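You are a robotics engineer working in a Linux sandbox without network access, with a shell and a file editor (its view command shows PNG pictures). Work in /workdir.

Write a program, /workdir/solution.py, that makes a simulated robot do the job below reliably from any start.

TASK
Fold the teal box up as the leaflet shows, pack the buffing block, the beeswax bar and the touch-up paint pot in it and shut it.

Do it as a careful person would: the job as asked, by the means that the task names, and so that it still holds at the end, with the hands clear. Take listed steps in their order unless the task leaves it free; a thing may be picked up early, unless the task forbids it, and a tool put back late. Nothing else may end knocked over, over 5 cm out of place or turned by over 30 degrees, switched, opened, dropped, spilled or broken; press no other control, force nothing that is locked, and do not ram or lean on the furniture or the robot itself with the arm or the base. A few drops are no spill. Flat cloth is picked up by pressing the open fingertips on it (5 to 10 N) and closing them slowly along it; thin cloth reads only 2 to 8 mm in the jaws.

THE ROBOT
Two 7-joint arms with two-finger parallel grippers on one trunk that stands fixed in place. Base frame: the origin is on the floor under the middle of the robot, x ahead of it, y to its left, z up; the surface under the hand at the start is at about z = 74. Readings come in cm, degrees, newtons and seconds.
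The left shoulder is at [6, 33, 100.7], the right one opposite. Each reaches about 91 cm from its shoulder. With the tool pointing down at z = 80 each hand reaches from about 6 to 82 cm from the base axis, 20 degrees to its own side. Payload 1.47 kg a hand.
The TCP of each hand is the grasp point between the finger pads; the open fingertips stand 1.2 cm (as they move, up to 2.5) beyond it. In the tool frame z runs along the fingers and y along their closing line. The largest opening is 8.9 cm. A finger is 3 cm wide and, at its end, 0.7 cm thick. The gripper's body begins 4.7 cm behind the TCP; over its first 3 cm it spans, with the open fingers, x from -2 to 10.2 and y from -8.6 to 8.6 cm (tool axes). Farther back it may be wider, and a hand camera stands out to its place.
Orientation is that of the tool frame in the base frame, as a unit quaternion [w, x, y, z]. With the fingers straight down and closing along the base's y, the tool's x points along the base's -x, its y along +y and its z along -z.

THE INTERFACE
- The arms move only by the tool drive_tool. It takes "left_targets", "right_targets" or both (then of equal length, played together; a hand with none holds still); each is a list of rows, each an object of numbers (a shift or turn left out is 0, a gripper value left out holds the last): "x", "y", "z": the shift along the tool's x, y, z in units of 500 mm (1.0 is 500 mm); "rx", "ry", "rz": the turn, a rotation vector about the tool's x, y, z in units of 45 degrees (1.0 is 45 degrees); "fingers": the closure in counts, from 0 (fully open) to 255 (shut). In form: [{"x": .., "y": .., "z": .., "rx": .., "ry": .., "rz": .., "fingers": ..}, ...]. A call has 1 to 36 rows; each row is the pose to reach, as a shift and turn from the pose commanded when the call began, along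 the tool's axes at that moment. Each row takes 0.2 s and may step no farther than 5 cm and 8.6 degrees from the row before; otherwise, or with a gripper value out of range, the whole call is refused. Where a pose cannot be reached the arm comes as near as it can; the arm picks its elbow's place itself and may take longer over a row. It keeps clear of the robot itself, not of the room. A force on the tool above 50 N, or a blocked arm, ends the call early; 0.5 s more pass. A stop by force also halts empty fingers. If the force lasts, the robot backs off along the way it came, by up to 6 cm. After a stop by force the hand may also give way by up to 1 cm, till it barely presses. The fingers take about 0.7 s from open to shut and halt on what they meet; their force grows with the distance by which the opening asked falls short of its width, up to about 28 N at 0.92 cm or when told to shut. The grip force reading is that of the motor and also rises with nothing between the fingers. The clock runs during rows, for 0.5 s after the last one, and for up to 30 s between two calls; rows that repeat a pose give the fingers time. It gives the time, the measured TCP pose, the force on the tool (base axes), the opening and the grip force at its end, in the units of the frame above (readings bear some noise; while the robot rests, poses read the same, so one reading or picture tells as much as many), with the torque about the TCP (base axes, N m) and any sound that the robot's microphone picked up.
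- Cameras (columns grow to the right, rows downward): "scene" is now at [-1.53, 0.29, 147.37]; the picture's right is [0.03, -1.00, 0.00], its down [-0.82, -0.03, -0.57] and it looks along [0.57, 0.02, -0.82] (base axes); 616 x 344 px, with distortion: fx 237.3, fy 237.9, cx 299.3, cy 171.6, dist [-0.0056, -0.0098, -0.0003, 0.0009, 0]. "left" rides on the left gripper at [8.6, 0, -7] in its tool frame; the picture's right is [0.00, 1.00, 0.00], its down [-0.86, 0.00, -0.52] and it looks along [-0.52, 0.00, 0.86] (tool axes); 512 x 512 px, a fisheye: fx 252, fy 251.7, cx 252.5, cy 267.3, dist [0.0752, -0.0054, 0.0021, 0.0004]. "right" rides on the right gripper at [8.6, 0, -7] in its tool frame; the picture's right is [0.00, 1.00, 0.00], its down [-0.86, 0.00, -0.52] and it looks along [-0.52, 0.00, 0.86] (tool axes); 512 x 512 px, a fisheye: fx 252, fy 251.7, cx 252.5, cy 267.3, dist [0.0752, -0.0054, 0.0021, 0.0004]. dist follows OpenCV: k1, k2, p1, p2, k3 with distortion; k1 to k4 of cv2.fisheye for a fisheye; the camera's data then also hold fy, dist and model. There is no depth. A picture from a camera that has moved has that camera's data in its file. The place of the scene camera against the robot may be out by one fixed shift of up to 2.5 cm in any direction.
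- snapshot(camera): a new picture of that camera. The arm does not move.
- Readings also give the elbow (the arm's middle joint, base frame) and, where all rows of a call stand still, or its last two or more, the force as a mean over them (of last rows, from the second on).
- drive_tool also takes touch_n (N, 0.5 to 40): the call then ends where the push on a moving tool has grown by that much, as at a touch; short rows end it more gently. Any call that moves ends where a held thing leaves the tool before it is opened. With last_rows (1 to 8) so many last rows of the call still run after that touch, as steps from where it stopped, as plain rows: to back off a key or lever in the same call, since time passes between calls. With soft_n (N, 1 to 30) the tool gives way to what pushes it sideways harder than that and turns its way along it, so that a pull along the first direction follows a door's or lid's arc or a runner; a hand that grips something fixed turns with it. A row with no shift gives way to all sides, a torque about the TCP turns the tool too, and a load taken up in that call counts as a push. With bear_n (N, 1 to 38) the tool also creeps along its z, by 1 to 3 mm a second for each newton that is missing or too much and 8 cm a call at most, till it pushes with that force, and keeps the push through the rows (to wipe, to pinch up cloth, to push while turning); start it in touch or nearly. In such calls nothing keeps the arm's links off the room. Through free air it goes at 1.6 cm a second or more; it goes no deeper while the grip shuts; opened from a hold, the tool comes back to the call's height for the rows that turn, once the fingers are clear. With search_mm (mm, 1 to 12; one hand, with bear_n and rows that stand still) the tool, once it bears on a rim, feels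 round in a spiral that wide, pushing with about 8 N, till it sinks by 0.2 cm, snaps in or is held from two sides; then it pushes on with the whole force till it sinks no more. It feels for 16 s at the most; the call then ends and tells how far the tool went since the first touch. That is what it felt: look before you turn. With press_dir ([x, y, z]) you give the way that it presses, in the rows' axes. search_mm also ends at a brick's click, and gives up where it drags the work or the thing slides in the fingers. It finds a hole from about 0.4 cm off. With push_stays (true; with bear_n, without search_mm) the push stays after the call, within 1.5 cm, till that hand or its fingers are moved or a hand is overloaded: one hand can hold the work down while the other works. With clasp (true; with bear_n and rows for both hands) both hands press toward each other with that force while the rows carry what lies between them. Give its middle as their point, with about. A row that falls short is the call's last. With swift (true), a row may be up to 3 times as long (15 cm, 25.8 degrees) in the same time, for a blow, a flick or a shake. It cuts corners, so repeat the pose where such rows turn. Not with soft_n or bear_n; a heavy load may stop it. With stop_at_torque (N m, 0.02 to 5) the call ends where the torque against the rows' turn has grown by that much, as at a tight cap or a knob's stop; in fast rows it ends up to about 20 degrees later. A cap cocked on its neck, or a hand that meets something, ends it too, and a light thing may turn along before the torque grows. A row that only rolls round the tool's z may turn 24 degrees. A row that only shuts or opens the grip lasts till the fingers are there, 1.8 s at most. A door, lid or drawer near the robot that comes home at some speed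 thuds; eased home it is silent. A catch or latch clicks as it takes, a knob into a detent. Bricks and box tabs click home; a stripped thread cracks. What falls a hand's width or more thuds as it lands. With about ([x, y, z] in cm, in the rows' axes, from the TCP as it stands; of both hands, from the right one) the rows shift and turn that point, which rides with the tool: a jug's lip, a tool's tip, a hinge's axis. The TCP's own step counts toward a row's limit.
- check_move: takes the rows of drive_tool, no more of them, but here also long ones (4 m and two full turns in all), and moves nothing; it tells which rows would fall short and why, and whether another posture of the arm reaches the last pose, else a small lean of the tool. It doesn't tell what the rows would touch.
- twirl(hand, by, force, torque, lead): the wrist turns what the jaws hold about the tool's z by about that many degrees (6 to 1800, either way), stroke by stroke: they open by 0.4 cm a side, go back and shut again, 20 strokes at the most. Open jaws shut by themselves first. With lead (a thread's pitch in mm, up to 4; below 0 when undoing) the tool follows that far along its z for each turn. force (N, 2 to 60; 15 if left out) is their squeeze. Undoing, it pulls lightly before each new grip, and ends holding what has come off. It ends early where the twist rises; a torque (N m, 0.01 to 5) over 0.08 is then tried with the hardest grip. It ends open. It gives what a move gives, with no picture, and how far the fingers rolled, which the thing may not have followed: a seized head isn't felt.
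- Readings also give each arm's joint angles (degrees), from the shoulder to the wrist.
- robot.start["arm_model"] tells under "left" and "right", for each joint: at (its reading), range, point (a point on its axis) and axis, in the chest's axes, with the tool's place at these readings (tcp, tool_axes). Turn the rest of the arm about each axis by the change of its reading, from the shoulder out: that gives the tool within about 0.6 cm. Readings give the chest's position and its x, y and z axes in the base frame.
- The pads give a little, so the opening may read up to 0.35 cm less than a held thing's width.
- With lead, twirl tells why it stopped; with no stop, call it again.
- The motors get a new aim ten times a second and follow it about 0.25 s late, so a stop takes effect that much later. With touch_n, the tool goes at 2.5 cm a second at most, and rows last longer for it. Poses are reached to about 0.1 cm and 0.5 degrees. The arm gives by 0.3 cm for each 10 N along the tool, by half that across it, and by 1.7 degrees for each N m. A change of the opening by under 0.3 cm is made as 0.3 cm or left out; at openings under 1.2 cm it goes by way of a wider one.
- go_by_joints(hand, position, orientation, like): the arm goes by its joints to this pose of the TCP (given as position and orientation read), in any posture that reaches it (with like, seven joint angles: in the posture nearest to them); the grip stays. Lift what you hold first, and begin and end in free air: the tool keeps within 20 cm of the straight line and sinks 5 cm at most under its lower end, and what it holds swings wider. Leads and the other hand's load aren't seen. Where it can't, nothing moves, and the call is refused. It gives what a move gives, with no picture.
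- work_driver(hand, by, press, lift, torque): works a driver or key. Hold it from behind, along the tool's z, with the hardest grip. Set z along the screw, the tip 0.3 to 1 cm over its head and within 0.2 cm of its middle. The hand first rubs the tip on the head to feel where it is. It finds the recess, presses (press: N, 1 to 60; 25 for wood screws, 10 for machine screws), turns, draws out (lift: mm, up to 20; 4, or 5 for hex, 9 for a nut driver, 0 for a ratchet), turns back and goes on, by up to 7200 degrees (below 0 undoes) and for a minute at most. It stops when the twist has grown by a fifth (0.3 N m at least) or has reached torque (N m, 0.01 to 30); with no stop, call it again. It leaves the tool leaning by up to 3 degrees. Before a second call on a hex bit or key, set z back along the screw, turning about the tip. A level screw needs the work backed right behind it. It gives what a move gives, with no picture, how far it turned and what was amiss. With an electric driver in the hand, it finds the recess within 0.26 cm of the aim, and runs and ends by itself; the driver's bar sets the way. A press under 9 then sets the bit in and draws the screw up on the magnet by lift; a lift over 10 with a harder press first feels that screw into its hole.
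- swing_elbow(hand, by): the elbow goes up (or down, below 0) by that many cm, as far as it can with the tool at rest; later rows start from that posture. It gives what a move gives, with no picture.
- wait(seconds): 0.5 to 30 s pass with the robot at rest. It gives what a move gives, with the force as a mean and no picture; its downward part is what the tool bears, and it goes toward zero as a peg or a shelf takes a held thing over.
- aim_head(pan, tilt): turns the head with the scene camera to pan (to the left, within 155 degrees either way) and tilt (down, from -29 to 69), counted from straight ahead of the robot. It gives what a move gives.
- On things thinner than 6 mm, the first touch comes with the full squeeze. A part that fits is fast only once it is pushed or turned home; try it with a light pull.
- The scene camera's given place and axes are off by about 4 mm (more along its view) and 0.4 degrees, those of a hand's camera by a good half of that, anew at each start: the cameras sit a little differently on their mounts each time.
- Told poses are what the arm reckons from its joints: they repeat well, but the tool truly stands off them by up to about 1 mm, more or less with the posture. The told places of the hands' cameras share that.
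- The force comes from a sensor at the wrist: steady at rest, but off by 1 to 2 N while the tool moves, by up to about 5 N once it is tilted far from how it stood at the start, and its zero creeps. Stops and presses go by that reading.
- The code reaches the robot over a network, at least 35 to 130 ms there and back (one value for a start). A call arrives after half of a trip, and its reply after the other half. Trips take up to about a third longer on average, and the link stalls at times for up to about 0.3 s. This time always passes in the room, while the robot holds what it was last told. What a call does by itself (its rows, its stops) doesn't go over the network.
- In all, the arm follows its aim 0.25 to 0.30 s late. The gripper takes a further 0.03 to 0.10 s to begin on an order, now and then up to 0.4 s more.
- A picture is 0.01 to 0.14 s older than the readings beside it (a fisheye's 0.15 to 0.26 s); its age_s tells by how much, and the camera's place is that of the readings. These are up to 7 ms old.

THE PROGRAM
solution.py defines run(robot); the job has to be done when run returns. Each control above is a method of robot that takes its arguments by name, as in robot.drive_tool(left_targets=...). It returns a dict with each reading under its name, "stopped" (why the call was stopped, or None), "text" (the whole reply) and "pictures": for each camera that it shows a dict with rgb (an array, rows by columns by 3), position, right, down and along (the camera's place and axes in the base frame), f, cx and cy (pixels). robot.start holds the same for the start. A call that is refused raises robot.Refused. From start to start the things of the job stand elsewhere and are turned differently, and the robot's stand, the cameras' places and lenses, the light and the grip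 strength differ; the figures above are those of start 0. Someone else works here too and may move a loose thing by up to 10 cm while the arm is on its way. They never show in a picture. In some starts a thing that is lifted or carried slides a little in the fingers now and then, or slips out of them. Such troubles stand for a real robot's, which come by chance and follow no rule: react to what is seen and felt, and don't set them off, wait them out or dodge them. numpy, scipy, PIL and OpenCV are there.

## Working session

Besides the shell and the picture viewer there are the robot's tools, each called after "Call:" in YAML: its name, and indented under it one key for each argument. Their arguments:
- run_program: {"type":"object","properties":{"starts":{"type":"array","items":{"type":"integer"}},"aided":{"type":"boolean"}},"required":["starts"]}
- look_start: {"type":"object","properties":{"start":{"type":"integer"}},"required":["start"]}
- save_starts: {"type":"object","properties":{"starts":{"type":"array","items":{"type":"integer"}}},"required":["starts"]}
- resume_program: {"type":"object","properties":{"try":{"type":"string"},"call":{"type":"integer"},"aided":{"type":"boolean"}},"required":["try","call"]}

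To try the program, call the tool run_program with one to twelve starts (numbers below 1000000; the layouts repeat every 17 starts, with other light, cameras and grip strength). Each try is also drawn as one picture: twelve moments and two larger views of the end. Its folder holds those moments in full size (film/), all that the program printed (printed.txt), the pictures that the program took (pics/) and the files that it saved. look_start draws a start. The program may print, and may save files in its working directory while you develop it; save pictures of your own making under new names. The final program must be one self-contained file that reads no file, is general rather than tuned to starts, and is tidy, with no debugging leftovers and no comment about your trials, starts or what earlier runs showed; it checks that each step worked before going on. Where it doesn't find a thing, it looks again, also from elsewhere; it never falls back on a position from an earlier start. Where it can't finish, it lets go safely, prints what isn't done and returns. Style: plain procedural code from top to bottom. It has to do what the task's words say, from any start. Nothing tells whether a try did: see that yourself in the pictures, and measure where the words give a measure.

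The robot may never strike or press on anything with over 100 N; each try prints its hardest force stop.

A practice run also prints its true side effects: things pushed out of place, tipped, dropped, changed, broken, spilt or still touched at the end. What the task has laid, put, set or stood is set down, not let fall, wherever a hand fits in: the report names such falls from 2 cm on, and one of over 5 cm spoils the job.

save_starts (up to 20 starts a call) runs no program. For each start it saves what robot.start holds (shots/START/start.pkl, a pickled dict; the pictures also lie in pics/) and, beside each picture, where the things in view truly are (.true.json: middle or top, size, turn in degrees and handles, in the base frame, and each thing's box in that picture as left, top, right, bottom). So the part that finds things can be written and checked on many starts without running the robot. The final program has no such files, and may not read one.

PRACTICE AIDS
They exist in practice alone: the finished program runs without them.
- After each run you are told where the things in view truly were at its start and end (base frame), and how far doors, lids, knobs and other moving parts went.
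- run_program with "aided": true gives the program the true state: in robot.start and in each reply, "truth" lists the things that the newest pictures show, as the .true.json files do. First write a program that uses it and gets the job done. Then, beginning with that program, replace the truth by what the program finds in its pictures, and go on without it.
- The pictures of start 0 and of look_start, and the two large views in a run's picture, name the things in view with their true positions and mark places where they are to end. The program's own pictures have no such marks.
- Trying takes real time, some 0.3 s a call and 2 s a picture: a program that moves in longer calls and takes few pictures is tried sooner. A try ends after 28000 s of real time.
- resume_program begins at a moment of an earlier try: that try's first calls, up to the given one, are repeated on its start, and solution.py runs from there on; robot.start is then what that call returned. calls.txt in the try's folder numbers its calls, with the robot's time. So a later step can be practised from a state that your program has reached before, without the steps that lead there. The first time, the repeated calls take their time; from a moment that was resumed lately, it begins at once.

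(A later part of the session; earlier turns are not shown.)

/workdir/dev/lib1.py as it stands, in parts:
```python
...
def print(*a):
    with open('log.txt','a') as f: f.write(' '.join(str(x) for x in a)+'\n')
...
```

```bash
cd /workdir && cat dev/lib1.py dev/kin.py dev/mk.sh dev/last.sh dev/mont.py
```

```text
import numpy as np, json, pickle
from scipy.spatial.transform import Rotation as Rot
from PIL import Image
np.set_printoptions(precision=2,suppress=True,linewidth=200)
S = {}
def print(*a):
    with open('log.txt','a') as f: f.write(' '.join(str(x) for x in a)+'\n')
HANDS=('left','right')
def q2R(q): return Rot.from_quat([q[1],q[2],q[3],q[0]]).as_matrix()
def R2q(R):
    q=Rot.from_matrix(R).as_quat(); return [float(q[3]),float(q[0]),float(q[1]),float(q[2])]
def rot(axis,deg):
    a=np.array(axis,float); return Rot.from_rotvec(a/np.linalg.norm(a)*np.radians(deg)).as_matrix()
def measured(h):
    r=S['r']; return np.array(r[h+'_position'],float), q2R(r[h+'_orientation'])
def frame(z,x):
    z=np.array(z,float); z/=np.linalg.norm(z); x=np.array(x,float); x-=z*(x@z); x/=np.linalg.norm(x)
    return np.column_stack([x,np.cross(z,x),z])
def begin(robot):
    S['robot']=robot; S['r']=robot.start; S['cmd']={h:measured(h) for h in HANDS}; S['truth']={}; S['n']=0
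    note(robot.start)
def note(r):
    if r.get('truth'):
        for t in S['truth'].values(): t['old']=True
    for t in r.get('truth') or []: S['truth'][t['name'].replace('teal box ','')]=t
def drive(step=4.0,ang=7.5,**kw):
    """left/right: lists of (p,R,f) of equal length"""
    paths={h:kw.pop(h) for h in HANDS if h in kw}
    n=len(next(iter(paths.values())))
    dense={h:[] for h in paths}; prev={h:S['cmd'][h] for h in paths}
    for i in range(n):
        k=1; seg={}
        for h in paths:
            p,R,f=paths[h][i]; p=np.array(p,float); p0,R0=prev[h]
            rv=Rot.from_matrix(R0.T@R).as_rotvec()
            k=max(k,int(np.ceil(max(np.linalg.norm(p-p0)/step,np.degrees(np.linalg.norm(rv))/ang)-1e-6)))
            seg[h]=(p0,R0,p,rv,f); prev[h]=(p,R)
        for h,(p0,R0,p,rv,f) in seg.items():
            dense[h]+=[(p0+(p-p0)*j/k,R0@Rot.from_rotvec(rv*j/k).as_matrix(),f) for j in range(1,k+1)]
    N=len(next(iter(dense.values())))
    for a in range(0,N,36):
        args={}
        for h in dense:
            p0,R0=S['cmd'][h]; rows=[]
            for p,R,f in dense[h][a:a+36]:
                d=R0.T@(p-p0)/50; b=Rot.from_matrix(R0.T@R).as_rotvec(degrees=True)/45
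                row=dict(zip(('x','y','z','rx','ry','rz'),map(float,[*d,*b])))
                if f is not None: row['fingers']=float(f)
                rows.append(row)
            args[h+'_targets']=rows
        r=S['r']=S['robot'].drive_tool(**args,**kw); note(r); S['n']+=1
        if r['stopped'] and 'left the tool' in r['text'] and not S.get('carry'):
            for h in HANDS: S['cmd'][h]=measured(h)
            import re; k=int(re.search(r'row (\d+)',r['text']).group(1))
            return drive(step,ang,**{h:dense[h][a+k-1:] for h in dense},**kw)
        for h in dense: S['cmd'][h]=dense[h][a:a+36][-1][:2]
        if r['stopped'] or 'bear_n' in kw or 'soft_n' in kw or 'out of reach' in r['text']:
            for h in (HANDS if r['stopped'] and 'touch_n' not in kw else dense): S['cmd'][h]=measured(h)
        if extra(r): print('   !',S['n'],extra(r))
        if r['stopped']: break
    return r
def extra(r):
    return ' | '.join(l for l in r['text'].split('\n') if 'as much as was asked' not in l and not l.startswith(('time','left_','right_','chest','head','left joints','right joints','stops so far')))
def snap(cam,name=None):
    r=S['robot'].snapshot(camera=cam); p=r['pictures'][cam]; note(r); S['n']+=1
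    if name:
        Image.fromarray(p['rgb']).save(name+'.png')
        pickle.dump((p,r.get('truth')),open(name+'.pkl','wb'))
    return p
def boxframe():
    t=S['truth']['teal box']; S['o']=np.array([*t['centre'][:2],74.0]); S['B']=rot([0,0,1],t['yaw'])
def W(p): return S['o']+S['B']@np.array(p,float)
def V(v): return S['B']@np.array(v,float)
def tip(p,z,x,f=255,off=(0,0,2.5)):
    R=frame(V(z),V(x)); return (W(p)-R@np.array(off,float),R,f)
SH={'left side':'LS','right side':'RS','left front ear':'LF','right front ear':'RF','left back ear':'LB','right back ear':'RB','front wall':'FW','wall top':'WT','inner wall':'IW','back wall':'BW','lid':'LID','left lid wing':'LW','right lid wing':'RW','lid flap':'FL'}
def show(tag,*hs):
    T=S['truth']; L=S.setdefault('last',{}); s=f'{S["n"]:3d} {tag:9s}'
    for k,v in SH.items():
        if k in T and abs(T[k]['now']-L.get(k,0))>0.9: s+=f' {v}={T[k]["now"]:.0f}'; L[k]=T[k]['now']
    b=T.get('teal box')
    if b:
        v=np.array([*b['centre'],b['yaw']/3,b['tilt']/3])
        if 'b' not in L or np.abs(v-L['b']).max()>.25:
            L['b']=v; d=S['B'].T@(np.array(b['centre'])-S['o'])
            s+=f' box={d[0]:.1f},{d[1]:.1f},{d[2]:.1f},{b["yaw"]:.0f},t{b["tilt"]}'
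    for h in hs:
        p,R=measured(h); s+=f' {h[0]}:{fmt(tp(h),2)} F={fmt(force(h),0)}'+(f' o={S["r"][h+"_opening"]}' if S["r"][h+"_opening"]>0.05 else '')
    print(s)
def nominal(h,p,R,j3=0,j7=0):
    s=1 if h=='right' else -1
    w=p-R[:,2]*24.7
    a=np.degrees(np.arctan2(w[1]+33*s,w[0]-6))*s
    best=None
    for q7 in (j7,j7+100,j7-100):
        q0=np.array([a-j3,20,j3,110,0,45,q7])
        q,e=ik(h,p,R,q0,pull=lambda q:np.array([0,0,(j3-q[2])*.5,0,0,0,0]))
        c=e*1e4+abs(q[2]-j3)+abs(q[4])*.3+abs(q[6]-j7)*.1
        if best is None or c<best[0]: best=(c,q)
    return best[1]
def joints(h,pose,j3=0,j7=0):
    p,R=pose[:2]; q=nominal(h,p,R,j3,j7)
    r=S['r']=S['robot'].go_by_joints(hand=h,position=[float(v) for v in p],orientation=R2q(R),like=[float(v) for v in q]); note(r); S['n']+=1
    S['cmd'][h]=(p,R) if not r['stopped'] else measured(h)
    if extra(r): print('   !',S['n'],extra(r))
    print('   q',h,np.round(q),r[h+'_joint angles'])
def here(h): return (*S['cmd'][h],None)
def shifted(h,d): return (S['cmd'][h][0]+V(d),S['cmd'][h][1],None)
def tooldir(h,v): return [float(x) for x in S['cmd'][h][1].T@V(v)]
def ang(n): return S['truth'][{v:k for k,v in SH.items()}[n]]['now']
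def tp(h):
    p,R=measured(h); return S['B'].T@(p+2.5*R[:,2]-S['o'])
def force(h): return S['B'].T@np.array(S['r'][h+'_wrist_force'])
def fmt(v,n=1): return '('+','.join(f'{x:.{n}f}' for x in v)+')'
def wait(t):
    r=S['r']=S['robot'].wait(seconds=t); note(r); S['n']+=1
def cs(a): return np.cos(np.radians(a)),np.sin(np.radians(a))
DOWN=(0,0,-1)
SIDE={'left':-1,'right':1}
def both(pts,**kw):
    return drive(**{h:[p(s) for p in pts] for h,s in SIDE.items()},**kw)
def one(h,pts,**kw): return drive(**{h:pts},**kw)
def count(w): return float(np.clip(255*(1-w/8.87),0,255))
def reach(w): return np.sqrt(30.25-(w/2-.8)**2)-2.941
def hold(h,p,x,w=8.87,n=15,z=DOWN,up=9):
    f=count(w); o=(0,0,reach(w))
    one(h,[tip((p[0],p[1],up),z,x,f,o),tip((p[0],p[1],1.0),z,x,f,o)])
    one(h,[tip((p[0],p[1]-n*.012,.25+1.45*np.hypot(z[0],z[1])-n/22),z,x,f,o)],step=.4)
def lift(h,z):
    p,R=S['cmd'][h]; one(h,[(np.array([p[0],p[1],74+z+2.5]),R,None)])
import numpy as np
from scipy.spatial.transform import Rotation as Rot
LO=np.array([-175,-116,-175,-3,-175,-95,-175.]); HI=np.array([175,118,175,181,175,178,175.])
def chain(h):
    s=1 if h=='right' else -1
    P=np.array([[6,0,0],[6,0,0],[6,0,29.3],[11.25,0,29.3],[3.5,0,63.55],[3.5,0,63.55],[-4.1,0,73.25],[-4.1,0,88.23]])+[0,-33*s,100.7]
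    A=np.array([[0,0,s],[0,1,0]]*3+[[0,0,s]],float)
    return P,A
def rod(a,t):
    K=np.array([[0,-a[2],a[1]],[a[2],0,-a[0]],[-a[1],a[0],0]]); return np.eye(3)+np.sin(t)*K+(1-np.cos(t))*K@K
CH={h:chain(h) for h in ('left','right')}
def fk(h,q):
    P0,A0=CH[h]; R=np.eye(3); P=[P0[0]]; A=[]
    for j in range(7):
        A.append(R@A0[j]); R=R@rod(A0[j],np.radians(q[j])); P.append(P[-1]+R@(P0[j+1]-P0[j]))
    return np.array(P),np.array(A),R@np.diag([-1,-1,1.])
def ik(h,p,R,q,it=60,pull=None):
    q=np.array(q,float)
    for i in range(it):
        P,A,T=fk(h,q)
        e=np.r_[(p-P[7])/30,Rot.from_matrix(R@T.T).as_rotvec()]
        J=np.vstack([np.cross(A,P[7]-P[:7]).T/30,A.T])
        Ji=J.T@np.linalg.inv(J@J.T+1e-4*np.eye(6))
        d=np.degrees(Ji@e)
        if pull is not None and i<it-8: d+=(np.eye(7)-Ji@J)@pull(q)
        elif np.linalg.norm(e)<1e-4: break
        q=np.clip(q+d*min(1,20/np.abs(d).max()),LO,HI)
    return q,np.linalg.norm(e)
def sols(h,p,R,n=40,seed=0):
    rng=np.random.default_rng(seed); out=[]
    for k in range(n):
        q0=np.array([rng.uniform(-60,120),rng.uniform(-30,60),rng.uniform(-90,90),rng.uniform(60,140),rng.uniform(-90,90),rng.uniform(20,110),rng.uniform(-150,150)])
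        q,e=ik(h,p,R,q0)
        if e<1e-3: out.append(q)
    return out
#!/bin/bash
cd /workdir; cat dev/kin.py dev/lib1.py "$@" > solution.py
#!/bin/bash
cd /workdir; d=$(ls -d runs/*/ | sort -V | tail -1); echo $d; cat ${d}log.txt ${d}printed.txt
import sys,glob,re,numpy as np
from PIL import Image
# usage: mont.py cols size names...   (names in the last run, or paths)
d=sorted(glob.glob('/workdir/runs/*/'),key=lambda s:int(re.search(r'runs/(\d+)',s).group(1)))[-1]
cols,size=int(sys.argv[1]),int(sys.argv[2]); ims=[]
for n in sys.argv[3:]:
    im=Image.open(n if '/' in n else d+n+'.png').convert('RGB')
    if im.width==616: im=im.crop((150,20,470,340))
    a=np.array(im).astype(float); a=255*(a/255)**0.7
    ims.append(Image.fromarray(a.astype(np.uint8)).resize((size,size),Image.LANCZOS))
m=Image.new('RGB',(cols*size,-(-len(ims)//cols)*size))
for i,im in enumerate(ims): m.paste(im,(i%cols*size,i//cols*size))
m.save('/workdir/pics/a.png')
```

```bash
cd /workdir && for f in st e_pinch st2 st3 e_shut; do echo "#### $f"; cat dev/$f.py; done
```

```text
#### st
FAR=(0,1,0)
def sides():
    def P(x,z): return lambda s: tip((s*(x+1.45),2,z),DOWN,(s,0,0))
    def arc(r,a): return P(8.65+r*cs(a)[0],0.0+r*cs(a)[1])
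    for h,s in SIDE.items(): joints(h,P(14.2,12)(s),0,110)
    both([P(14.2,2),P(14.2,0.6),P(14.2,-.15),P(14.2,-.15)])
    both([P(12.8,-.15)],step=0.2)
    both([arc(3.9,8),arc(3.6,15),arc(3.5,25),arc(3.6,35),arc(3.9,45),arc(4.15,60),arc(4.3,75)],step=0.3); show('lift','left','right')
    both([P(10.3,5.3),P(12,5.5),P(13.5,8)],step=1); show('rest')
def ears(s,alpha=85,top=150,hold_s=30):
    boxframe()
    w,hd=('right','left') if s>0 else ('left','right'); cam=(s,0,0)
    c,sn=cs(alpha); u=np.array([s*c,0,sn]); n=np.array([-s*sn,0,c]); Y=np.array([0,1.,0])
    def Q(x,z): return tip((s*(x+1.45),0,z),DOWN,cam)
    def face(a,r=3.3): return Q(8.65+r*cs(a)[0]+.15*cs(a)[1],.1+r*cs(a)[1]-.15*cs(a)[0])
    one(w,[Q(14,9)])
    hold(hd,(-s*4.5,0),(-s,0,0),n=20)
    one(w,[Q(14,1),Q(13,1)])
    one(w,[Q(8.65+4.7*cs(a)[0],4.8*cs(a)[1]-1.7) for a in (35,45,60,75)]+[face(a) for a in (90,105,120,135,150)],step=.7); show('side max',w,hd)
    wait(hold_s); show('held',w)
    one(w,[face(a) for a in (135,120,105,90)]+[Q(11,3.2)],step=1.5); show('side')
    for e in (-1,1):
        def P(b,r=3.6,up=1.2,gap=0):
            cb,sb=cs(b); d=1.45*abs(cb)+.7*abs(sb)+.15+gap
            return tip(np.array([s*8.65,e*7.07,.15])+u*1.2+n*(r*sb-d*cb)+Y*e*(r*cb+d*sb)+[0,0,up-1.2],DOWN,cam)
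        one(w,[P(0,up=8,gap=2),P(0,gap=2)])
        one(w,[P(b) for b in np.arange(0,top+1,top/10)],step=1)
        show('ear max',w)
        one(w,[P(b) for b in np.arange(top,50,-15)]+[P(50,up=8)],step=2)
        show('ear')
    one(w,[Q(11,8),Q(11,2.5),Q(8.6,2.5),Q(8.6,2.5)]); show('nudge',w)
    one(w,[Q(11,2.5),Q(13.5,10)]); show('nudged')
    lift(hd,10)
    one(hd,[tip((-s*15,0,10),DOWN,(-s,0,0))])
def front_lift():
    boxframe()
    one('right',[tip((12,-19.8,12),DOWN,(1,0,0)),tip((4,-19.8,12),DOWN,FAR)])
    hold('left',(0,3.5),FAR,n=25,z=(0,-cs(15)[1],-cs(15)[0]),up=11)
    def P(y,z): return tip((4.7,y-1.45,z),DOWN,FAR)
    for attempt in range(5):
        one('right',[P(-18.6,2),P(-18.6,.5),P(-18.6,-.1),P(-18.6,-.1)])
        one('right',[P(-17.1,-.1)],step=0.2); y=tp('right')[1]+1.45; show('bite','right','left')
        def arc(r,a): return P(y+10.3-r*cs(a)[0],r*cs(a)[1])
        for a in (5,10,20,30,45):
            one('right',[arc(9.9,a)],step=0.5); show(f'lift {a}','right')
            if force('right')[1]>-1.5: break
        else: break
        one('right',[P(-18.6,7)])
    one('right',[arc(9.9,a) for a in (60,70)],step=0.5); show(f'lift','right')
    one('right',[P(-12,11.5),P(-19,11)]); show('released','right')
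def front_roll(X=1.5):
    def T(y,z,t): return tip((X,y,z),(0,cs(t)[1],-cs(t)[0]),(1,0,0))
    one('right',[T(-19.5,10,0),T(-19.5,2,0)])
    pts=[]
    for a in (25,35,45,60,75,90):
        t=np.interp(a,[25,60],[0,15]); c,s=cs(t)
        pts.append(T(-7.4-10.3*cs(a)[0]+2*s-1.25*c+(.4 if a==90 else 0),.15+10.3*cs(a)[1]-2*c-1.25*s,t))
    one('right',pts,step=1); show('up','right')
    for f in (20,45,70,90,105,120):
        c,s=cs(f); d=.15+.7*abs(cs(f+15)[0]); one('right',[T(-7.4+3.5*s-d*c,5.05+3.5*c+d*s,15)],step=.7); show(f'roll {f}','right')
    one('right',[T(-4,3,15)],step=.7); show('down','right')
    snap('right','r1')
    one('right',[T(-5,7,15),T(-9,11,15)],step=1); show('off','right')
def front_pinch(X=1.5,w=4.4):
    def N(y,z,t,w=w): return tip((X,y,z),(0,cs(t)[1],-cs(t)[0]),(1,0,0),count(w),(0,w/2,reach(w)))
    one('right',[N(-15,10,30),N(-15,6,30)]); show('pre','right')
    for y,z,t in ((-13,5.5,35),(-10.5,4.2,35),(-9,4,33),(-7.6,4,30),(-7.55,3.5,20),(-7.55,2.5,12),(-7.55,1.6,8)):
        one('right',[N(y,z,t)],step=.5); show(f'{y} {z}','right')
    snap('right','r2')
    for v in (3.4,2.5,1.6):
        one('right',[N(-7.55,1.8,4,v)]*3,step=.5); show(f'close {v}','right')
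    p=N(-7.55,1.8,0,.97); one('right',[(p[0],p[1],255)]*4); show('pinch','right')
    snap('right','r3')
    one('right',[N(-9.06,2,0,4)]*4); show('open','right')
    one('right',[N(-9.06,6.5,8,4),N(-11,10,8,4)]); show('clear','right')
    snap('right','r4')
#### e_pinch
def run(robot):
    begin(robot); boxframe()
    X=1.5; w=4.4
    def N(y,z,t,w=w): return tip((X,y,z),(0,cs(t)[1],-cs(t)[0]),(1,0,0),count(w),(0,w/2,reach(w)))
    one('right',[N(-15,10,30),N(-15,6,30)])
    one('right',[N(*a) for a in ((-13,5.5,35),(-10.5,4.2,35),(-9,4,33),(-7.6,4,30),(-7.55,3.5,20),(-7.55,2.5,12),(-7.55,1.6,8))],step=.5); show('down','right')
    for v,z,t in ((3.7,1.0,5),(2.9,.7,3),(2.2,.8,2),(1.6,1.1,2)):
        one('right',[N(-7.55,z,t,v)]*3,step=.5); show(f'close {v}','right')
    def G(z,t,y=-7.55): p=N(y,z,t,1.2); return (p[0],p[1],255)
    one('right',[G(1.3,2)]*4); show('pinch','right')
    for z,t in ((1.7,2),(1.7,10),(1.3,10),(.9,0),(1.3,0),(1.3,10),(1.3,0)):
        one('right',[G(z,t)]*2,step=.3,ang=3); show(f'{z} {t}','right')
    snap('right','r3')
    one('right',[N(-9.06,2,0,4)]*4); show('open','right')
    one('right',[N(-9.06,6.5,8,4),N(-11,10,8,4)]); show('clear','right')
    snap('right','r4')
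#### st2
def GF(z,w,y=-7.05,f=None,x=0,t=0): return tip((x,y,z),(-cs(t)[1],0,-cs(t)[0]),(1,0,0),count(w) if f is None else f,(0,0,2.5))
def move_box(dy):
    one('right',[GF(12,5,0),GF(9,5),GF(2,5)]+[GF(2,5,f=255)]*3); show('grip','right')
    one('right',[GF(2.1,5,-7.05+dy,255)],step=1); one('right',[GF(2,5,-7.05+dy)]*3+[GF(9,5,-7.05+dy)]); snap('scene'); show('moved','right'); boxframe()
def flap_flat(t=30):
    def H(z,y=15): return tip((0,y,z),(0,cs(25)[1],-cs(25)[0]),(1,0,0))
    one('right',[H(12,0),H(12),H(1.2)]); one('right',[H(-.8)],step=.4); show('hold','right')
    def Q(y,z): return tip((0,y+1.45,z),(0,-cs(10)[1],-cs(10)[0]),FAR)
    def face(a,r=2.8): return Q(26.05+r*cs(a)[0]+.15*cs(a)[1],.1+r*cs(a)[1]-.15*cs(a)[0])
    one('left',[tip((-10,28,12),DOWN,FAR),Q(31,9),Q(31,.7),Q(29.8,.7)])
    one('left',[Q(26.05+3.9*cs(a)[0],4*cs(a)[1]-1.4) for a in (35,45,60,75)]+[face(a) for a in (90,105,120,135,150,160,170,180)]+[Q(22.8,-.3)]*2,step=.7); show('flap','left','right')
    wait(t)
    one('left',[face(a) for a in (165,150,135,120,105)]+[Q(27,3.2),Q(28,9)],step=1.5); show('flap')
    lift('right',10)
def grip_front():
    one('right',[GF(12,5,5,x=3,t=25),GF(9,5,x=3,t=25),GF(2,5,x=3,t=25)]+[GF(2,5,f=255,x=3,t=25)]*3+[GF(1.8,5,f=255,x=3,t=25)]); show('grip','right')
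def back_ears():
    w='left'; cam=(-1,0,0); e=1
    one(w,[tip((-8,20,12),DOWN,FAR),tip((-8,15,12),DOWN,cam)])
    for s in (-1,1):
        u=np.array([0,0,1.]); n=np.array([-s,0,0.]); Y=np.array([0,1.,0])
        def P(b,r=3.6,up=1.2,gap=0):
            cb,sb=cs(b); d=1.45*abs(cb)+.7*abs(sb)+.15+gap
            return tip(np.array([s*8.65,e*7.07,.15])+u*up+n*(r*sb-d*cb)+Y*e*(r*cb+d*sb),(0,-.2,-1),cam)
        one(w,[P(65,up=8),P(65)])
        one(w,[P(b) for b in (80,95,110,125,140,155,170,180)]+[P(180,gap=-.2)]*3,step=1); show('ear max',w)
        one(w,[P(b) for b in np.arange(180,60,-15)]+[P(65,up=8)],step=2); show('ear')
def Qb(y,z,t=20): return tip((-2,y,z),(0,-cs(t)[1],-cs(t)[0]),FAR,255,(-1.45,0,2.5))
def arcb(a,low,t): c,s=cs(a); ct,st=cs(t); return Qb(7.4+18.6*c-low*st,18.6*s-low*ct,t)
def Lb(phi,s,t,d=.15): c,n=cs(phi); return Qb(7.4-s*c+d*n,4.95+s*n+d*c,t)
def back_wall(top=55):
    def G(a,w,f=None,up=0):
        R=rot([1,0,0],a); u=rot([1,0,0],a-20)@[.08,0,1]
        return tip(np.array([0,7.4,.15])+R@[-8.1,13.1,1.1]+u*up,-u,FAR,count(w) if f is None else f)
    one('left',[G(0,4,up=10),G(0,4,up=5),G(0,4)]+[G(0,4,255)]*3); show('grip','left')
    for a in (10,25,40,top):
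        one('left',[G(a,4,255)],step=1.5); show(f'lift {a}','left')
    one('left',[G(a,4,255) for a in (40,30)],step=1.5); show('back','left')
    one('left',[G(30,4)]*3+[G(30,4,up=6)]); show('rest')
    one('left',[Qb(29,16,0),Qb(28,3,0),Qb(26,3,0)])
    one('left',[arcb(a,3,t) for a,t in ((25,0),(35,10),(45,20),(60,20),(75,20),(90,20),(100,20))],step=1); show('push','left')
    wait(3)
    one('left',[arcb(a,3,t) for a,t in ((75,20),(45,20),(35,0))]+[Qb(24,20,0)],step=2); show('up')
    p,R=S['cmd']['right']
    one('right',[(p,R,count(4))]*3+[(p-R[:,2]*7,R,None)])
def shut():
    def T(z,y=-7.6,t=30): return tip((3,y,z),(-.2,cs(t)[1],-cs(t)[0]),(1,0,0),255,(0,-.7,2.5))
    boxframe()
    one('right',[T(9,-9),T(4,-9),T(4)],step=1); show('stop','right')
    one('left',[arcb(a,3,t) for a,t in ((35,0),(45,20),(60,20),(75,20),(90,20),(97,20))],step=1); show('push','left','right')
    for a in ((78,7,20),(60,7,10),(50,7,0),(35,7,0),(25,7,0),(17,7,0),(12,7,0),(6,7,0),(0,7,0),(-3,7,0),(-6,7,0)):
        one('left',[Lb(*a)],step=.4); show(f'shut {a[0]}','left','right')
#### st3
def wings():
    boxframe(); Y=20.3
    def P(x,z): return lambda s: tip((s*(x+1.45),Y,z),DOWN,(s,0,0))
    def arc(r,a): return P(8.2+r*cs(a)[0],0.0+r*cs(a)[1])
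    both([P(13.2,12),P(13.2,2),P(13.2,0.6),P(13.2,-.15),P(13.2,-.15)])
    both([P(11.3,-.15)],step=0.2); show('bite','left','right')
    both([arc(r,a) for r,a in ((2.7,8),(2.4,15),(2.2,25),(2.3,35),(2.7,45),(3.0,55))],step=.3); show('lift','left','right')
    both([P(9.5,2.2),P(8.8,2),P(8.1,2),P(8.1,2)],step=.3); show('up','left','right')
    both([P(12,2),P(13,9)],step=1); show('rest')
def flap(top=110):
    boxframe()
    def P(y,z,t=0): return tip((0,y+1.45,z),(0,-cs(t)[1],-cs(t)[0]),FAR)
    one('left',[tip((-15,25,12),DOWN,(-1,0,0)),P(32,12)])
    def H(z,dy=0): return tip((0,16+dy,z),(0,cs(22)[1],-cs(22)[0]),(1,0,0))
    one('right',[H(11),H(1.2)]); one('right',[H(-1.7,0)],step=.4); show('hold','right')
    boxframe()
    one('left',[P(31,2),P(31,.5),P(31,-.15),P(31,-.15)])
    one('left',[P(28.5,-.15)],step=.2); show(f'bite','left','right')
    def arc(r,a): return P(26.05+r*cs(a)[0],r*cs(a)[1])
    one('left',[arc(r,a) for r,a in ((2.1,5),(1.8,15),(1.8,25),(2.0,35),(2.5,45),(3.0,58))],step=.3); show('lift','left')
    def face(a,r=2.8): return P(26.05+r*cs(a)[0]+.15*cs(a)[1],.1+r*cs(a)[1]-.15*cs(a)[0])
    one('left',[face(a) for a in (75,90,top+5,top+5)],step=.4); show('flap','left')
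    for a in (100,90,80,70,60):
        one('left',[face(a)]*3,step=.4); show(f'back {a}','left'); print(force('left'))
    one('left',[P(30,2.5),P(30,9)],step=1); show('rest')
    lift('right',10)
def back_wall(top=55):
    def G(a,w,f=None,up=0):
        R=rot([1,0,0],a); u=rot([1,0,0],a-20)@[-.3,0,1]
        return tip(np.array([0,7.4,.15])+R@[-8.6,13.1,1.1]+u*up,-u,FAR,count(w) if f is None else f)
    one('left',[G(0,6,up=10),G(0,6,up=5),G(0,6)]+[G(0,4,255)]*3); show('grip','left')
    one('left',[G(a,4,255) for a in (10,25,40,top)],step=1.5); show(f'lift','left')
    one('left',[G(a,4,255) for a in (40,30)],step=1.5)
    one('left',[G(30,6)]*3+[G(30,6,up=6)]); show('rest')
    one('left',[Qb(32,18,0),Qb(30,3,0),Qb(27,3,0)])
    one('left',[arcb(a,3,t) for a,t in ((25,0),(35,10),(45,20),(60,20),(75,20),(90,20),(100,20))],step=1); show('push','left')
    wait(3)
    one('left',[arcb(a,3,t) for a,t in ((75,20),(45,20),(35,0))]+[Qb(24,22,0)],step=2); show('up')
    p,R=S['cmd']['right']
    one('right',[(p,R,count(4))]*3+[(p-R[:,2]*7,R,None)])
#### e_shut
def Qb(y,z,t=20): return tip((0,y,z),(0,-cs(t)[1],-cs(t)[0]),FAR,255,(-1.45,0,2.5))
def run(robot):
    begin(robot); boxframe(); show('start')
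    def T(y,z,t=25,u=0): return tip((0,y,z),(-np.tan(np.radians(u)),np.tan(np.radians(t)),-1),(1,0,0),255,(0,-.7,2.5))
    def Fl(phi,th,r,t=25):
        c,s=cs(phi); a,b=cs(phi-th)
        return T(7.4-13.85*c-r*a+.15*b,4.95+13.85*s+r*b+.15*a,t)
    one('right',[T(-9,9,25),T(-9,3,30,35),T(-7.7,3,30,35)],step=1); show('stop','right')
    one('left',[arcb(a,3,t) for a,t in ((35,0),(45,20),(60,20),(75,20),(90,20),(97,20))],step=1); show('push','left','right')
    for a in ((78,7,20),(60,6,10),(45,5,0),(33,4,0),(22,4,0)):
        one('left',[Lb(*a)],step=.4); show(f'shut {a[0]}','left','right')
    one('right',[T(-11,4,30,35),T(-12,10)],step=1); show('off','right')
    one('right',[T(-9,10.5),Fl(24,50,3)],step=.5); show('at','right')
    for th in (80,104,112,120):
        one('right',[Fl(24,th,2.8)],step=.3); show(f'th {th}','left','right')
    snap('right','r1')
    for phi,r in ((19,2.5),(15,2.1),(12,1.6)):
        drive(left=[Lb(phi-2,4,0)],right=[Fl(phi,122,r)],step=.3); show(f'phi {phi}','left','right')
    one('right',[shifted('right',(0,-2,1))],step=.5); show('away','left')
    one('right',[T(-8,10),T(-4,10)],step=1)
    for z in (7,6,5.5,5.1,4.8):
        one('right',[T(-4,z+.7)],step=.4); show(f'press {z}','right')
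        if force('right')[2]>15: break
    one('left',[Lb(10,4,0,8)],step=1); show('left up','right')
    for z in (5.1,5.4,6,8):
        one('right',[T(-4,z+.7)],step=.4); show(f'up {z}','right')
    wait(10); snap('scene','s0'); snap('right','r2'); show('end')
```

View /workdir/start0/pics/000_scene.png

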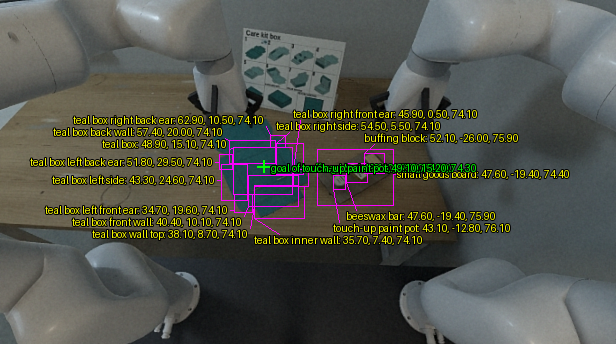

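```bash
cd /workdir && cat dev/t_box.py dev/t_goods.py; ls shots/0 shots/0/pics runs/053*; python3 - <<'E'
import json,glob
for s in range(17):
    T=json.load(open(glob.glob(f'shots/{s}/pics/*scene*.true.json')[0]))
    T=T if isinstance(T,list) else T.get('things',T)
    o=f'{s:2d}'
    for t in T:
        if not t['name'].startswith('teal box ') and 'goal' not in t['name']:
            o+=f" {t['name'][:9]}({t['centre'][0]:.0f},{t['centre'][1]:.0f},{t.get('yaw',0):.0f})"
    print(o)
E
```

```text
import sys,pickle,json,time
exec(open('src/a_head.py').read()); exec(open('src/c_see.py').read())
np.set_printoptions(precision=2,suppress=True,linewidth=200)
for s in map(int,sys.argv[1:]):
    d=pickle.load(open(f'shots/{s}/start.pkl','rb')); T={t['name']:t for t in json.load(open(f'shots/{s}/pics/000_left.true.json'))['things']}
    now.update(table=74.,folds={n:0 for n in PANELS},mounts={h:np.zeros(6) for h in HANDS})
    t0=time.time(); V=[make_view(h,d['pictures'][h]) for h in HANDS]
    search_box(V); b0=now['box'].copy(); t1=time.time(); q=fit_box(V); t2=time.time()
    tr=np.array([*T['teal box']['centre'][:2],T['teal box']['yaw']]); e1=now['box']-tr
    q2=fit_box(V,mounts=True)
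    print(s,b0-tr,e1,round(q,2),'|',now['box']-tr,round(q2,2),now['mounts']['left'],round(t1-t0,1),round(t2-t1,1),round(time.time()-t2,1))
import sys,pickle,json,time
for f in ('a_head','c_see','c_goods','d_place'): exec(open(f'src/{f}.py').read())
np.set_printoptions(precision=1,suppress=True,linewidth=200)
def test(p,T,tag):
    now.update(table=74.,folds={n:0 for n in PANELS},mounts={h:np.zeros(6) for h in HANDS})
    v=make_view('right',p); s=tag; t0=time.time()
    for n in GOODS:
        b=good_score(v,n,(50,-17),30,.25,range(0,180,8),.9+GOODS[n][2])
        if n in T: t=T[n]; s+=f' | {b[0]:.2f} {b[1]-t["centre"][0]:5.1f} {b[2]-t["centre"][1]:5.1f} {wrap(b[3]-t["yaw"],180):4.0f}'
        else: s+=f' | {b[0]:.2f} hidden'
    print(s,round(time.time()-t0,1))
for s in sys.argv[1:]:
    if s.isdigit():
        d=pickle.load(open(f'shots/{s}/start.pkl','rb')); T={t['name']:t for t in json.load(open(f'shots/{s}/pics/000_right.true.json'))['things']}
        test(d['pictures']['right'],T,s)
    else:
        p,t=pickle.load(open(s,'rb')); test(p,{x['name']:x for x in t},s)
runs/053_start7:
calls.txt
film
film.png
g0.pkl
g0.png
g1.pkl
g1.png
l0.pkl
l0.png
l1.pkl
l1.png
l2.pkl
l2.png
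log.txt
pics
printed.txt
solution.py

shots/0:
pics
start.pkl

shots/0/pics:
000_left.json
000_left.png
000_left.true.json
000_right.json
000_right.png
000_right.true.json
000_scene.json
000_scene.png
000_scene.true.json
 0 teal box(49,15,-60) buffing b(52,-26,29) beeswax b(48,-19,40) touch-up (43,-13,34) small goo(48,-19,34)
 1 teal box(53,17,-27) buffing b(58,-13,140) beeswax b(54,-20,151) touch-up (49,-26,145) small goo(54,-20,145)
 2 teal box(46,14,19) buffing b(51,-15,-95) beeswax b(59,-15,-84) touch-up (67,-15,-90) small goo(59,-15,-90)
 3 teal box(53,18,-86) buffing b(68,-8,83) beeswax b(60,-8,94) touch-up (52,-8,88) small goo(60,-8,88)
 4 teal box(40,16,-82) buffing b(58,-23,28) beeswax b(54,-16,39) touch-up (50,-9,33) small goo(54,-16,33)
 5 teal box(52,9,-82) buffing b(55,-27,-26) beeswax b(58,-19,-15) touch-up (61,-12,-21) small goo(58,-19,-21)
 6 teal box(46,12,-83) buffing b(47,-21,70) beeswax b(40,-19,81) touch-up (32,-17,75) small goo(40,-19,75)
 7 teal box(47,5,87) buffing b(31,-18,-140) beeswax b(37,-23,-129) touch-up (42,-29,-135) small goo(37,-23,-135)
 8 teal box(49,14,24) buffing b(29,-28,-76) beeswax b(37,-25,-65) touch-up (44,-23,-71) small goo(37,-25,-71)
 9 teal box(42,20,-10) buffing b(35,-24,-35) beeswax b(39,-17,-24) touch-up (43,-10,-30) small goo(39,-17,-30)
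10 teal box(42,11,-94) buffing b(59,-12,97) beeswax b(52,-14,108) touch-up (44,-16,102) small goo(52,-14,102)
11 teal box(45,9,-98) buffing b(51,-14,-176) beeswax b(52,-22,-165) touch-up (54,-30,-171) small goo(52,-22,-171)
12 teal box(53,18,26) buffing b(45,-11,140) beeswax b(40,-18,151) touch-up (35,-24,145) small goo(40,-18,145)
13 teal box(41,16,-113) buffing b(54,-10,142) beeswax b(50,-17,153) touch-up (45,-24,147) small goo(50,-17,147)
14 teal box(62,22,-28) buffing b(42,-22,-15) beeswax b(44,-14,-4) touch-up (45,-6,-10) small goo(44,-14,-10)
15 teal box(43,11,-49) buffing b(35,-24,-56) beeswax b(41,-19,-45) touch-up (47,-14,-51) small goo(41,-19,-51)
16 teal box(52,19,-101) buffing b(67,-27,18) beeswax b(64,-20,29) touch-up (61,-12,23) small goo(64,-20,23)
```

```bash
cd /workdir && for r in 027 028 030 047; do echo "## $r"; cut -c1-150 runs/${r}_*/log.txt | head -60; done
```

```text
## 027
   q left [  9.  -7.   0. 139.   0.  48.  95.] [13.7, -7.0, -4.9, 139.0, -0.8, 47.9, 95.6]
   q right [ 38.   6.  -0. 124.   0.  50. 132.] [31.6, 5.9, 6.1, 124.2, -0.8, 50.1, 132.2]
  5 lift      LS=74 RS=77 box=0.1,0.1,0.1,-94,t0 l:(-11.47,2.05,4.56) F=(-7,-4,11) r:(11.35,2.09,4.66) F=(6,-2,10)
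  6 rest      LS=35 RS=37
 11 side max  RS=140 RF=-8 RB=-8 r:(7.64,-0.04,2.26) F=(9,-3,9) l:(-4.48,-0.03,-1.03) F=(-2,-4,20) o=8.91
 12 held      RS=142 RF=-16 RB=-16 box=-0.1,-0.0,0.1,-94,t0 r:(7.50,0.05,2.18) F=(6,-1,6)
 13 side      RS=85 RF=-5 RB=-5
 15 ear max   RS=82 RF=150 r:(5.43,-4.78,1.67) F=(-1,-0,0)
 16 ear       RS=79 RF=77
 18 ear max   RS=81 RB=151 r:(5.46,4.74,1.62) F=(-1,0,0)
 19 ear       RS=79 RB=78
 20 nudge     RS=92 r:(10.11,-0.03,2.50) F=(1,0,0)
 21 nudged    RS=85
 28 side max  LS=140 LF=-10 LB=-10 l:(-7.77,-0.06,2.26) F=(-10,-4,9) r:(4.44,-0.02,-1.02) F=(5,-2,17) o=8.91
 29 held      LS=143 LF=-21 LB=-20 l:(-7.62,-0.01,2.12) F=(-7,-2,6)
 30 side      LS=86 LF=-8 LB=-8
 32 ear max   LS=83 LF=147 l:(-5.43,-4.85,1.63) F=(1,-1,0)
 33 ear       LS=80 LF=75
 35 ear max   LS=84 LB=149 l:(-5.43,4.79,1.63) F=(1,0,0)
 36 ear       LS=80 LB=76
 37 nudge     LS=92 l:(-10.30,-0.08,2.48) F=(-5,-1,2)
 38 nudged    LS=86
 45 bite      box=0.1,0.2,0.1,-94,t0 r:(4.74,-19.09,-0.05) F=(2,-8,5) l:(0.06,3.31,-0.67) F=(-2,-3,22) o=8.91
 46 lift 5    FW=3 WT=1 IW=1 r:(4.80,-18.98,0.74) F=(1,-5,-0)
 47 lift 10   FW=6 WT=4 IW=3 r:(4.82,-18.86,1.56) F=(1,-5,-0)
 48 lift 20   FW=11 WT=8 IW=7 r:(4.81,-18.39,3.22) F=(1,-5,0)
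 49 lift 30   FW=0 WT=0 IW=0 r:(4.73,-17.37,5.01) F=(-0,-0,-0)
 52 bite      r:(4.74,-18.95,-0.06) F=(1,-7,2) l:(0.09,3.47,-0.69) F=(-1,-0,20) o=8.91
 53 lift 5    FW=4 WT=2 IW=2 r:(4.79,-18.88,0.77) F=(-0,-6,-0)
 54 lift 10   FW=6 WT=4 IW=4 r:(4.79,-18.75,1.58) F=(0,-5,-0)
 55 lift 20   FW=12 WT=8 IW=7 r:(4.81,-18.26,3.26) F=(1,-4,-0)
 56 lift 30   FW=19 WT=11 IW=10 r:(4.82,-17.45,4.90) F=(2,-5,1)
 57 lift 45   LS=84 FW=32 WT=13 IW=11 r:(4.79,-15.91,6.96) F=(1,-4,1)
 58 lift      LS=79 RS=80 LF=82 RF=82 FW=61 WT=10 IW=9 r:(4.74,-12.08,9.26) F=(0,-2,0)
 59 released  LF=75 RF=77 FW=26 WT=-0 IW=0 r:(4.80,-20.46,10.97) F=(0,-0,-0)
 61 up        LS=77 RS=78 LF=89 RF=89 FW=88 WT=6 IW=5 r:(1.55,-7.76,8.18) F=(1,-2,1)
 62 roll 20   LF=92 RF=92 FW=91 WT=8 IW=6 r:(1.46,-6.95,8.60) F=(-0,-2,-0)
 63 roll 45   LF=107 RF=108 FW=94 WT=16 IW=13 r:(1.48,-5.33,8.10) F=(0,-3,3)
 64 roll 70   WT=43 r:(1.43,-4.07,6.80) F=(-0,-2,4)
 65 roll 90   LS=81 RS=81 LF=110 RF=110 FW=93 WT=59 r:(1.45,-3.71,5.93) F=(1,-1,8)
 66 roll 105  LS=82 RS=82 LF=112 RF=112 WT=61 IW=18 r:(1.43,-3.63,5.65) F=(5,-3,17)
 67 roll 120  LS=88 RS=88 LF=110 RF=110 FW=91 WT=71 IW=24 r:(1.42,-3.70,4.94) F=(6,-2,17)
 68 down      IW=26 r:(1.41,-3.69,4.84) F=(12,-6,31)
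 70 off       LS=86 RS=85 LF=84 RF=83 FW=51 WT=40 IW=11 r:(1.50,-9.02,11.00) F=(-0,-0,0)
 71 pre       r:(1.48,-13.03,7.05) F=(-1,-1,1) o=4.35
 72 -13 5.5   FW=53 r:(1.54,-11.20,6.68) F=(-1,-1,1) o=4.35
 73 -10.5 4.2 LS=84 RS=83 LF=86 RF=86 FW=67 WT=57 IW=13 r:(1.51,-8.73,5.44) F=(-1,-1,2) o=4.35
 74 -9 4      LF=88 RF=88 FW=80 WT=60 r:(1.52,-7.12,5.13) F=(0,-1,2) o=4.35
 75 -7.6 4    LF=96 RF=97 FW=90 WT=58 r:(1.48,-5.64,5.04) F=(-0,-2,1) o=4.35
 76 -7.55 3.5 LS=86 RS=86 LF=97 WT=71 IW=20 r:(1.49,-5.47,4.25) F=(0,-2,3) o=4.35
 77 -7.55 2.5 LS=89 RS=89 LF=94 RF=94 WT=90 IW=25 r:(1.48,-5.36,3.05) F=(0,-1,5) o=4.4
 78 -7.55 1.6 LS=90 RS=90 LF=92 RF=92 WT=98 IW=31 r:(1.46,-5.21,2.09) F=(-0,0,6) o=4.43
 80 close 3.4 LF=90 RF=90 IW=39 r:(1.47,-5.63,2.17) F=(-1,2,4) o=3.4
 81 close 2.5 IW=51 r:(1.56,-5.91,2.12) F=(-2,5,1) o=2.43
 82 close 1.6 FW=89 WT=97 IW=62 r:(1.54,-6.26,2.08) F=(-1,7,1) o=2.0
 83 pinch     RF=90 r:(1.55,-6.32,2.12) F=(-1,8,2) o=1.97
 85 open      WT=94 IW=58 r:(1.57,-6.90,1.95) F=(0,3,1) o=4.08
 86 clear     LS=86 RS=85 LF=84 RF=83 FW=51 WT=56 IW=34 r:(1.51,-9.08,10.23) F=(-0,-0,0) o=4.05
## 028
  2 down      LS=90 RS=90 LF=93 RF=93 LB=76 RB=78 FW=91 WT=98 IW=29 box=0.0,0.0,0.1,-94,t0 r:(1.41,-5.38,2.14) F=(1,-1,7) o=4.51
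  3 close 3.7 LF=92 RF=92 IW=40 r:(1.30,-5.72,1.53) F=(-0,-2,6) o=3.65
  4 close 2.9 LF=90 RF=90 IW=55 r:(1.33,-6.19,1.23) F=(-1,-2,6) o=2.73
  5 close 2.2 IW=60 r:(1.33,-6.32,1.16) F=(-2,1,3) o=2.43
  6 close 1.6 RF=90 FW=89 WT=89 IW=74 r:(1.41,-6.58,1.21) F=(-3,3,0) o=2.13
  7 pinch     WT=81 IW=86 r:(1.45,-6.70,1.35) F=(-3,5,0) o=1.84
  8 1.7 2     FW=90 WT=70 IW=108 BW=1 box=0.1,-0.1,0.3,-94,t1 r:(1.46,-7.02,1.60) F=(-2,0,0) o=1.08
  9 1.7 10    WT=65 BW=0 box=0.2,-0.2,0.2,-94,t0 r:(1.57,-7.01,1.49) F=(-3,4,-5) o=1.4
 10 1.3 10    r:(1.53,-7.02,1.41) F=(-1,2,0) o=1.4
 11 0.9 0     WT=71 r:(1.46,-7.21,1.31) F=(5,-5,5) o=0.92
 12 1.3 0     r:(1.45,-7.20,1.31) F=(1,-4,2) o=0.92
 13 1.3 10    WT=66 r:(1.50,-6.98,1.43) F=(-2,2,0) o=1.4
 14 1.3 0     WT=71 IW=109 r:(1.48,-7.21,1.37) F=(1,-4,1) o=0.92
 16 open      RS=89 WT=75 IW=104 r:(1.48,-7.11,1.96) F=(-0,-0,0) o=4.05
 17 clear     r:(1.58,-9.03,10.23) F=(-0,-0,0) o=4.05
## 030
  0 start     LS=90 RS=89 RF=90 LB=76 RB=78 FW=90 WT=76 IW=103 box=0.0,0.0,0.1,-94,t0
  2 lifted   
  3 above     r:(1.46,-6.99,5.61) F=(-0,-1,0)
  4 press 5.2 r:(1.50,-7.00,5.19) F=(-0,-0,0)
None
  5 press 5.0 WT=79 IW=100 r:(1.44,-6.97,5.12) F=(-0,-1,2)
None
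   ! 6 heard: click, click
  6 press 4.8 WT=81 IW=98 r:(1.44,-6.94,5.08) F=(1,-2,6)
None
  7 press 4.5 FW=90 r:(1.43,-6.85,5.06) F=(3,-2,11)
None
  8 press 4.2 WT=85 IW=94 r:(1.42,-6.83,5.01) F=(5,-3,16)
None
  9 off       FW=89 r:(1.41,-9.03,10.02) F=(-0,-1,-0)
 10 off      
 11 off      
dict_keys(['stopped', 'text', 'time', 'left_position', 'left_orientation', 'left_wrist_force', 'left_moment', 'left_opening', 'left_gripper_force', 'l
## 047
  0 start     LS=89 RS=89 LB=76 RB=78 WT=85 LW=97 RW=100 FL=29 box=0.0,0.0,0.2,-88,t0
  2 grip      FW=90 r:(-0.14,-7.10,2.07) F=(-1,-0,0) o=0.97
  5 moved     box=-0.0,-6.0,0.2,-88,t0 r:(-0.20,-13.12,9.11) F=(-1,-0,0) o=4.97
  7 hold      r:(-0.22,15.09,0.28) F=(3,-4,15)
  9 flap      FL=110 l:(-0.07,26.66,2.76) F=(1,3,0) r:(-0.25,15.13,0.28) F=(3,-4,15)
 10 flap      FL=55
 12 grip      r:(2.81,-7.14,2.02) F=(-1,1,2) o=0.97
 15 ear max   LB=172 box=-0.5,-0.3,0.2,-87,t0 l:(-7.06,3.50,1.35) F=(5,-0,0)
 16 ear       LB=92 box=-0.1,-0.1,0.1,-88,t0
 18 ear max   RB=172 box=0.4,-0.0,0.2,-90,t0 l:(7.04,3.57,1.34) F=(-4,2,0)
 19 ear       RB=92 box=-0.1,-0.1,0.2,-88,t0
 20 grip      LW=95 l:(-8.11,20.54,1.17) F=(1,-0,0) o=0.27
 21 lift 10   BW=6 LID=3 box=-0.1,-0.1,0.2,-88,t1 l:(-8.22,20.18,3.42) F=(1,0,-0) o=0.32
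 22 lift 25   FW=90 BW=16 LID=8 LW=93 l:(-8.18,19.01,6.63) F=(0,3,-2) o=0.32
 23 lift 40   BW=32 l:(-8.14,16.96,9.43) F=(1,2,-1) o=0.35
 24 lift 55   BW=50 LID=6 l:(-8.16,14.15,11.68) F=(1,2,-1) o=0.41
 25 back      BW=28 LID=2 box=-0.1,-0.2,0.2,-89,t0 l:(-8.05,18.21,7.56) F=(1,1,0) o=0.32
 26 rest      BW=14 LID=-1 box=-0.1,-0.1,0.2,-88,t0
 28 push      BW=91 LID=20 box=-0.1,-0.1,0.3,-88,t1 l:(-0.05,4.61,14.97) F=(1,2,0)
 30 up        BW=42 LID=7 box=-0.1,-0.1,0.2,-88,t0
 32 ready     FW=89
```

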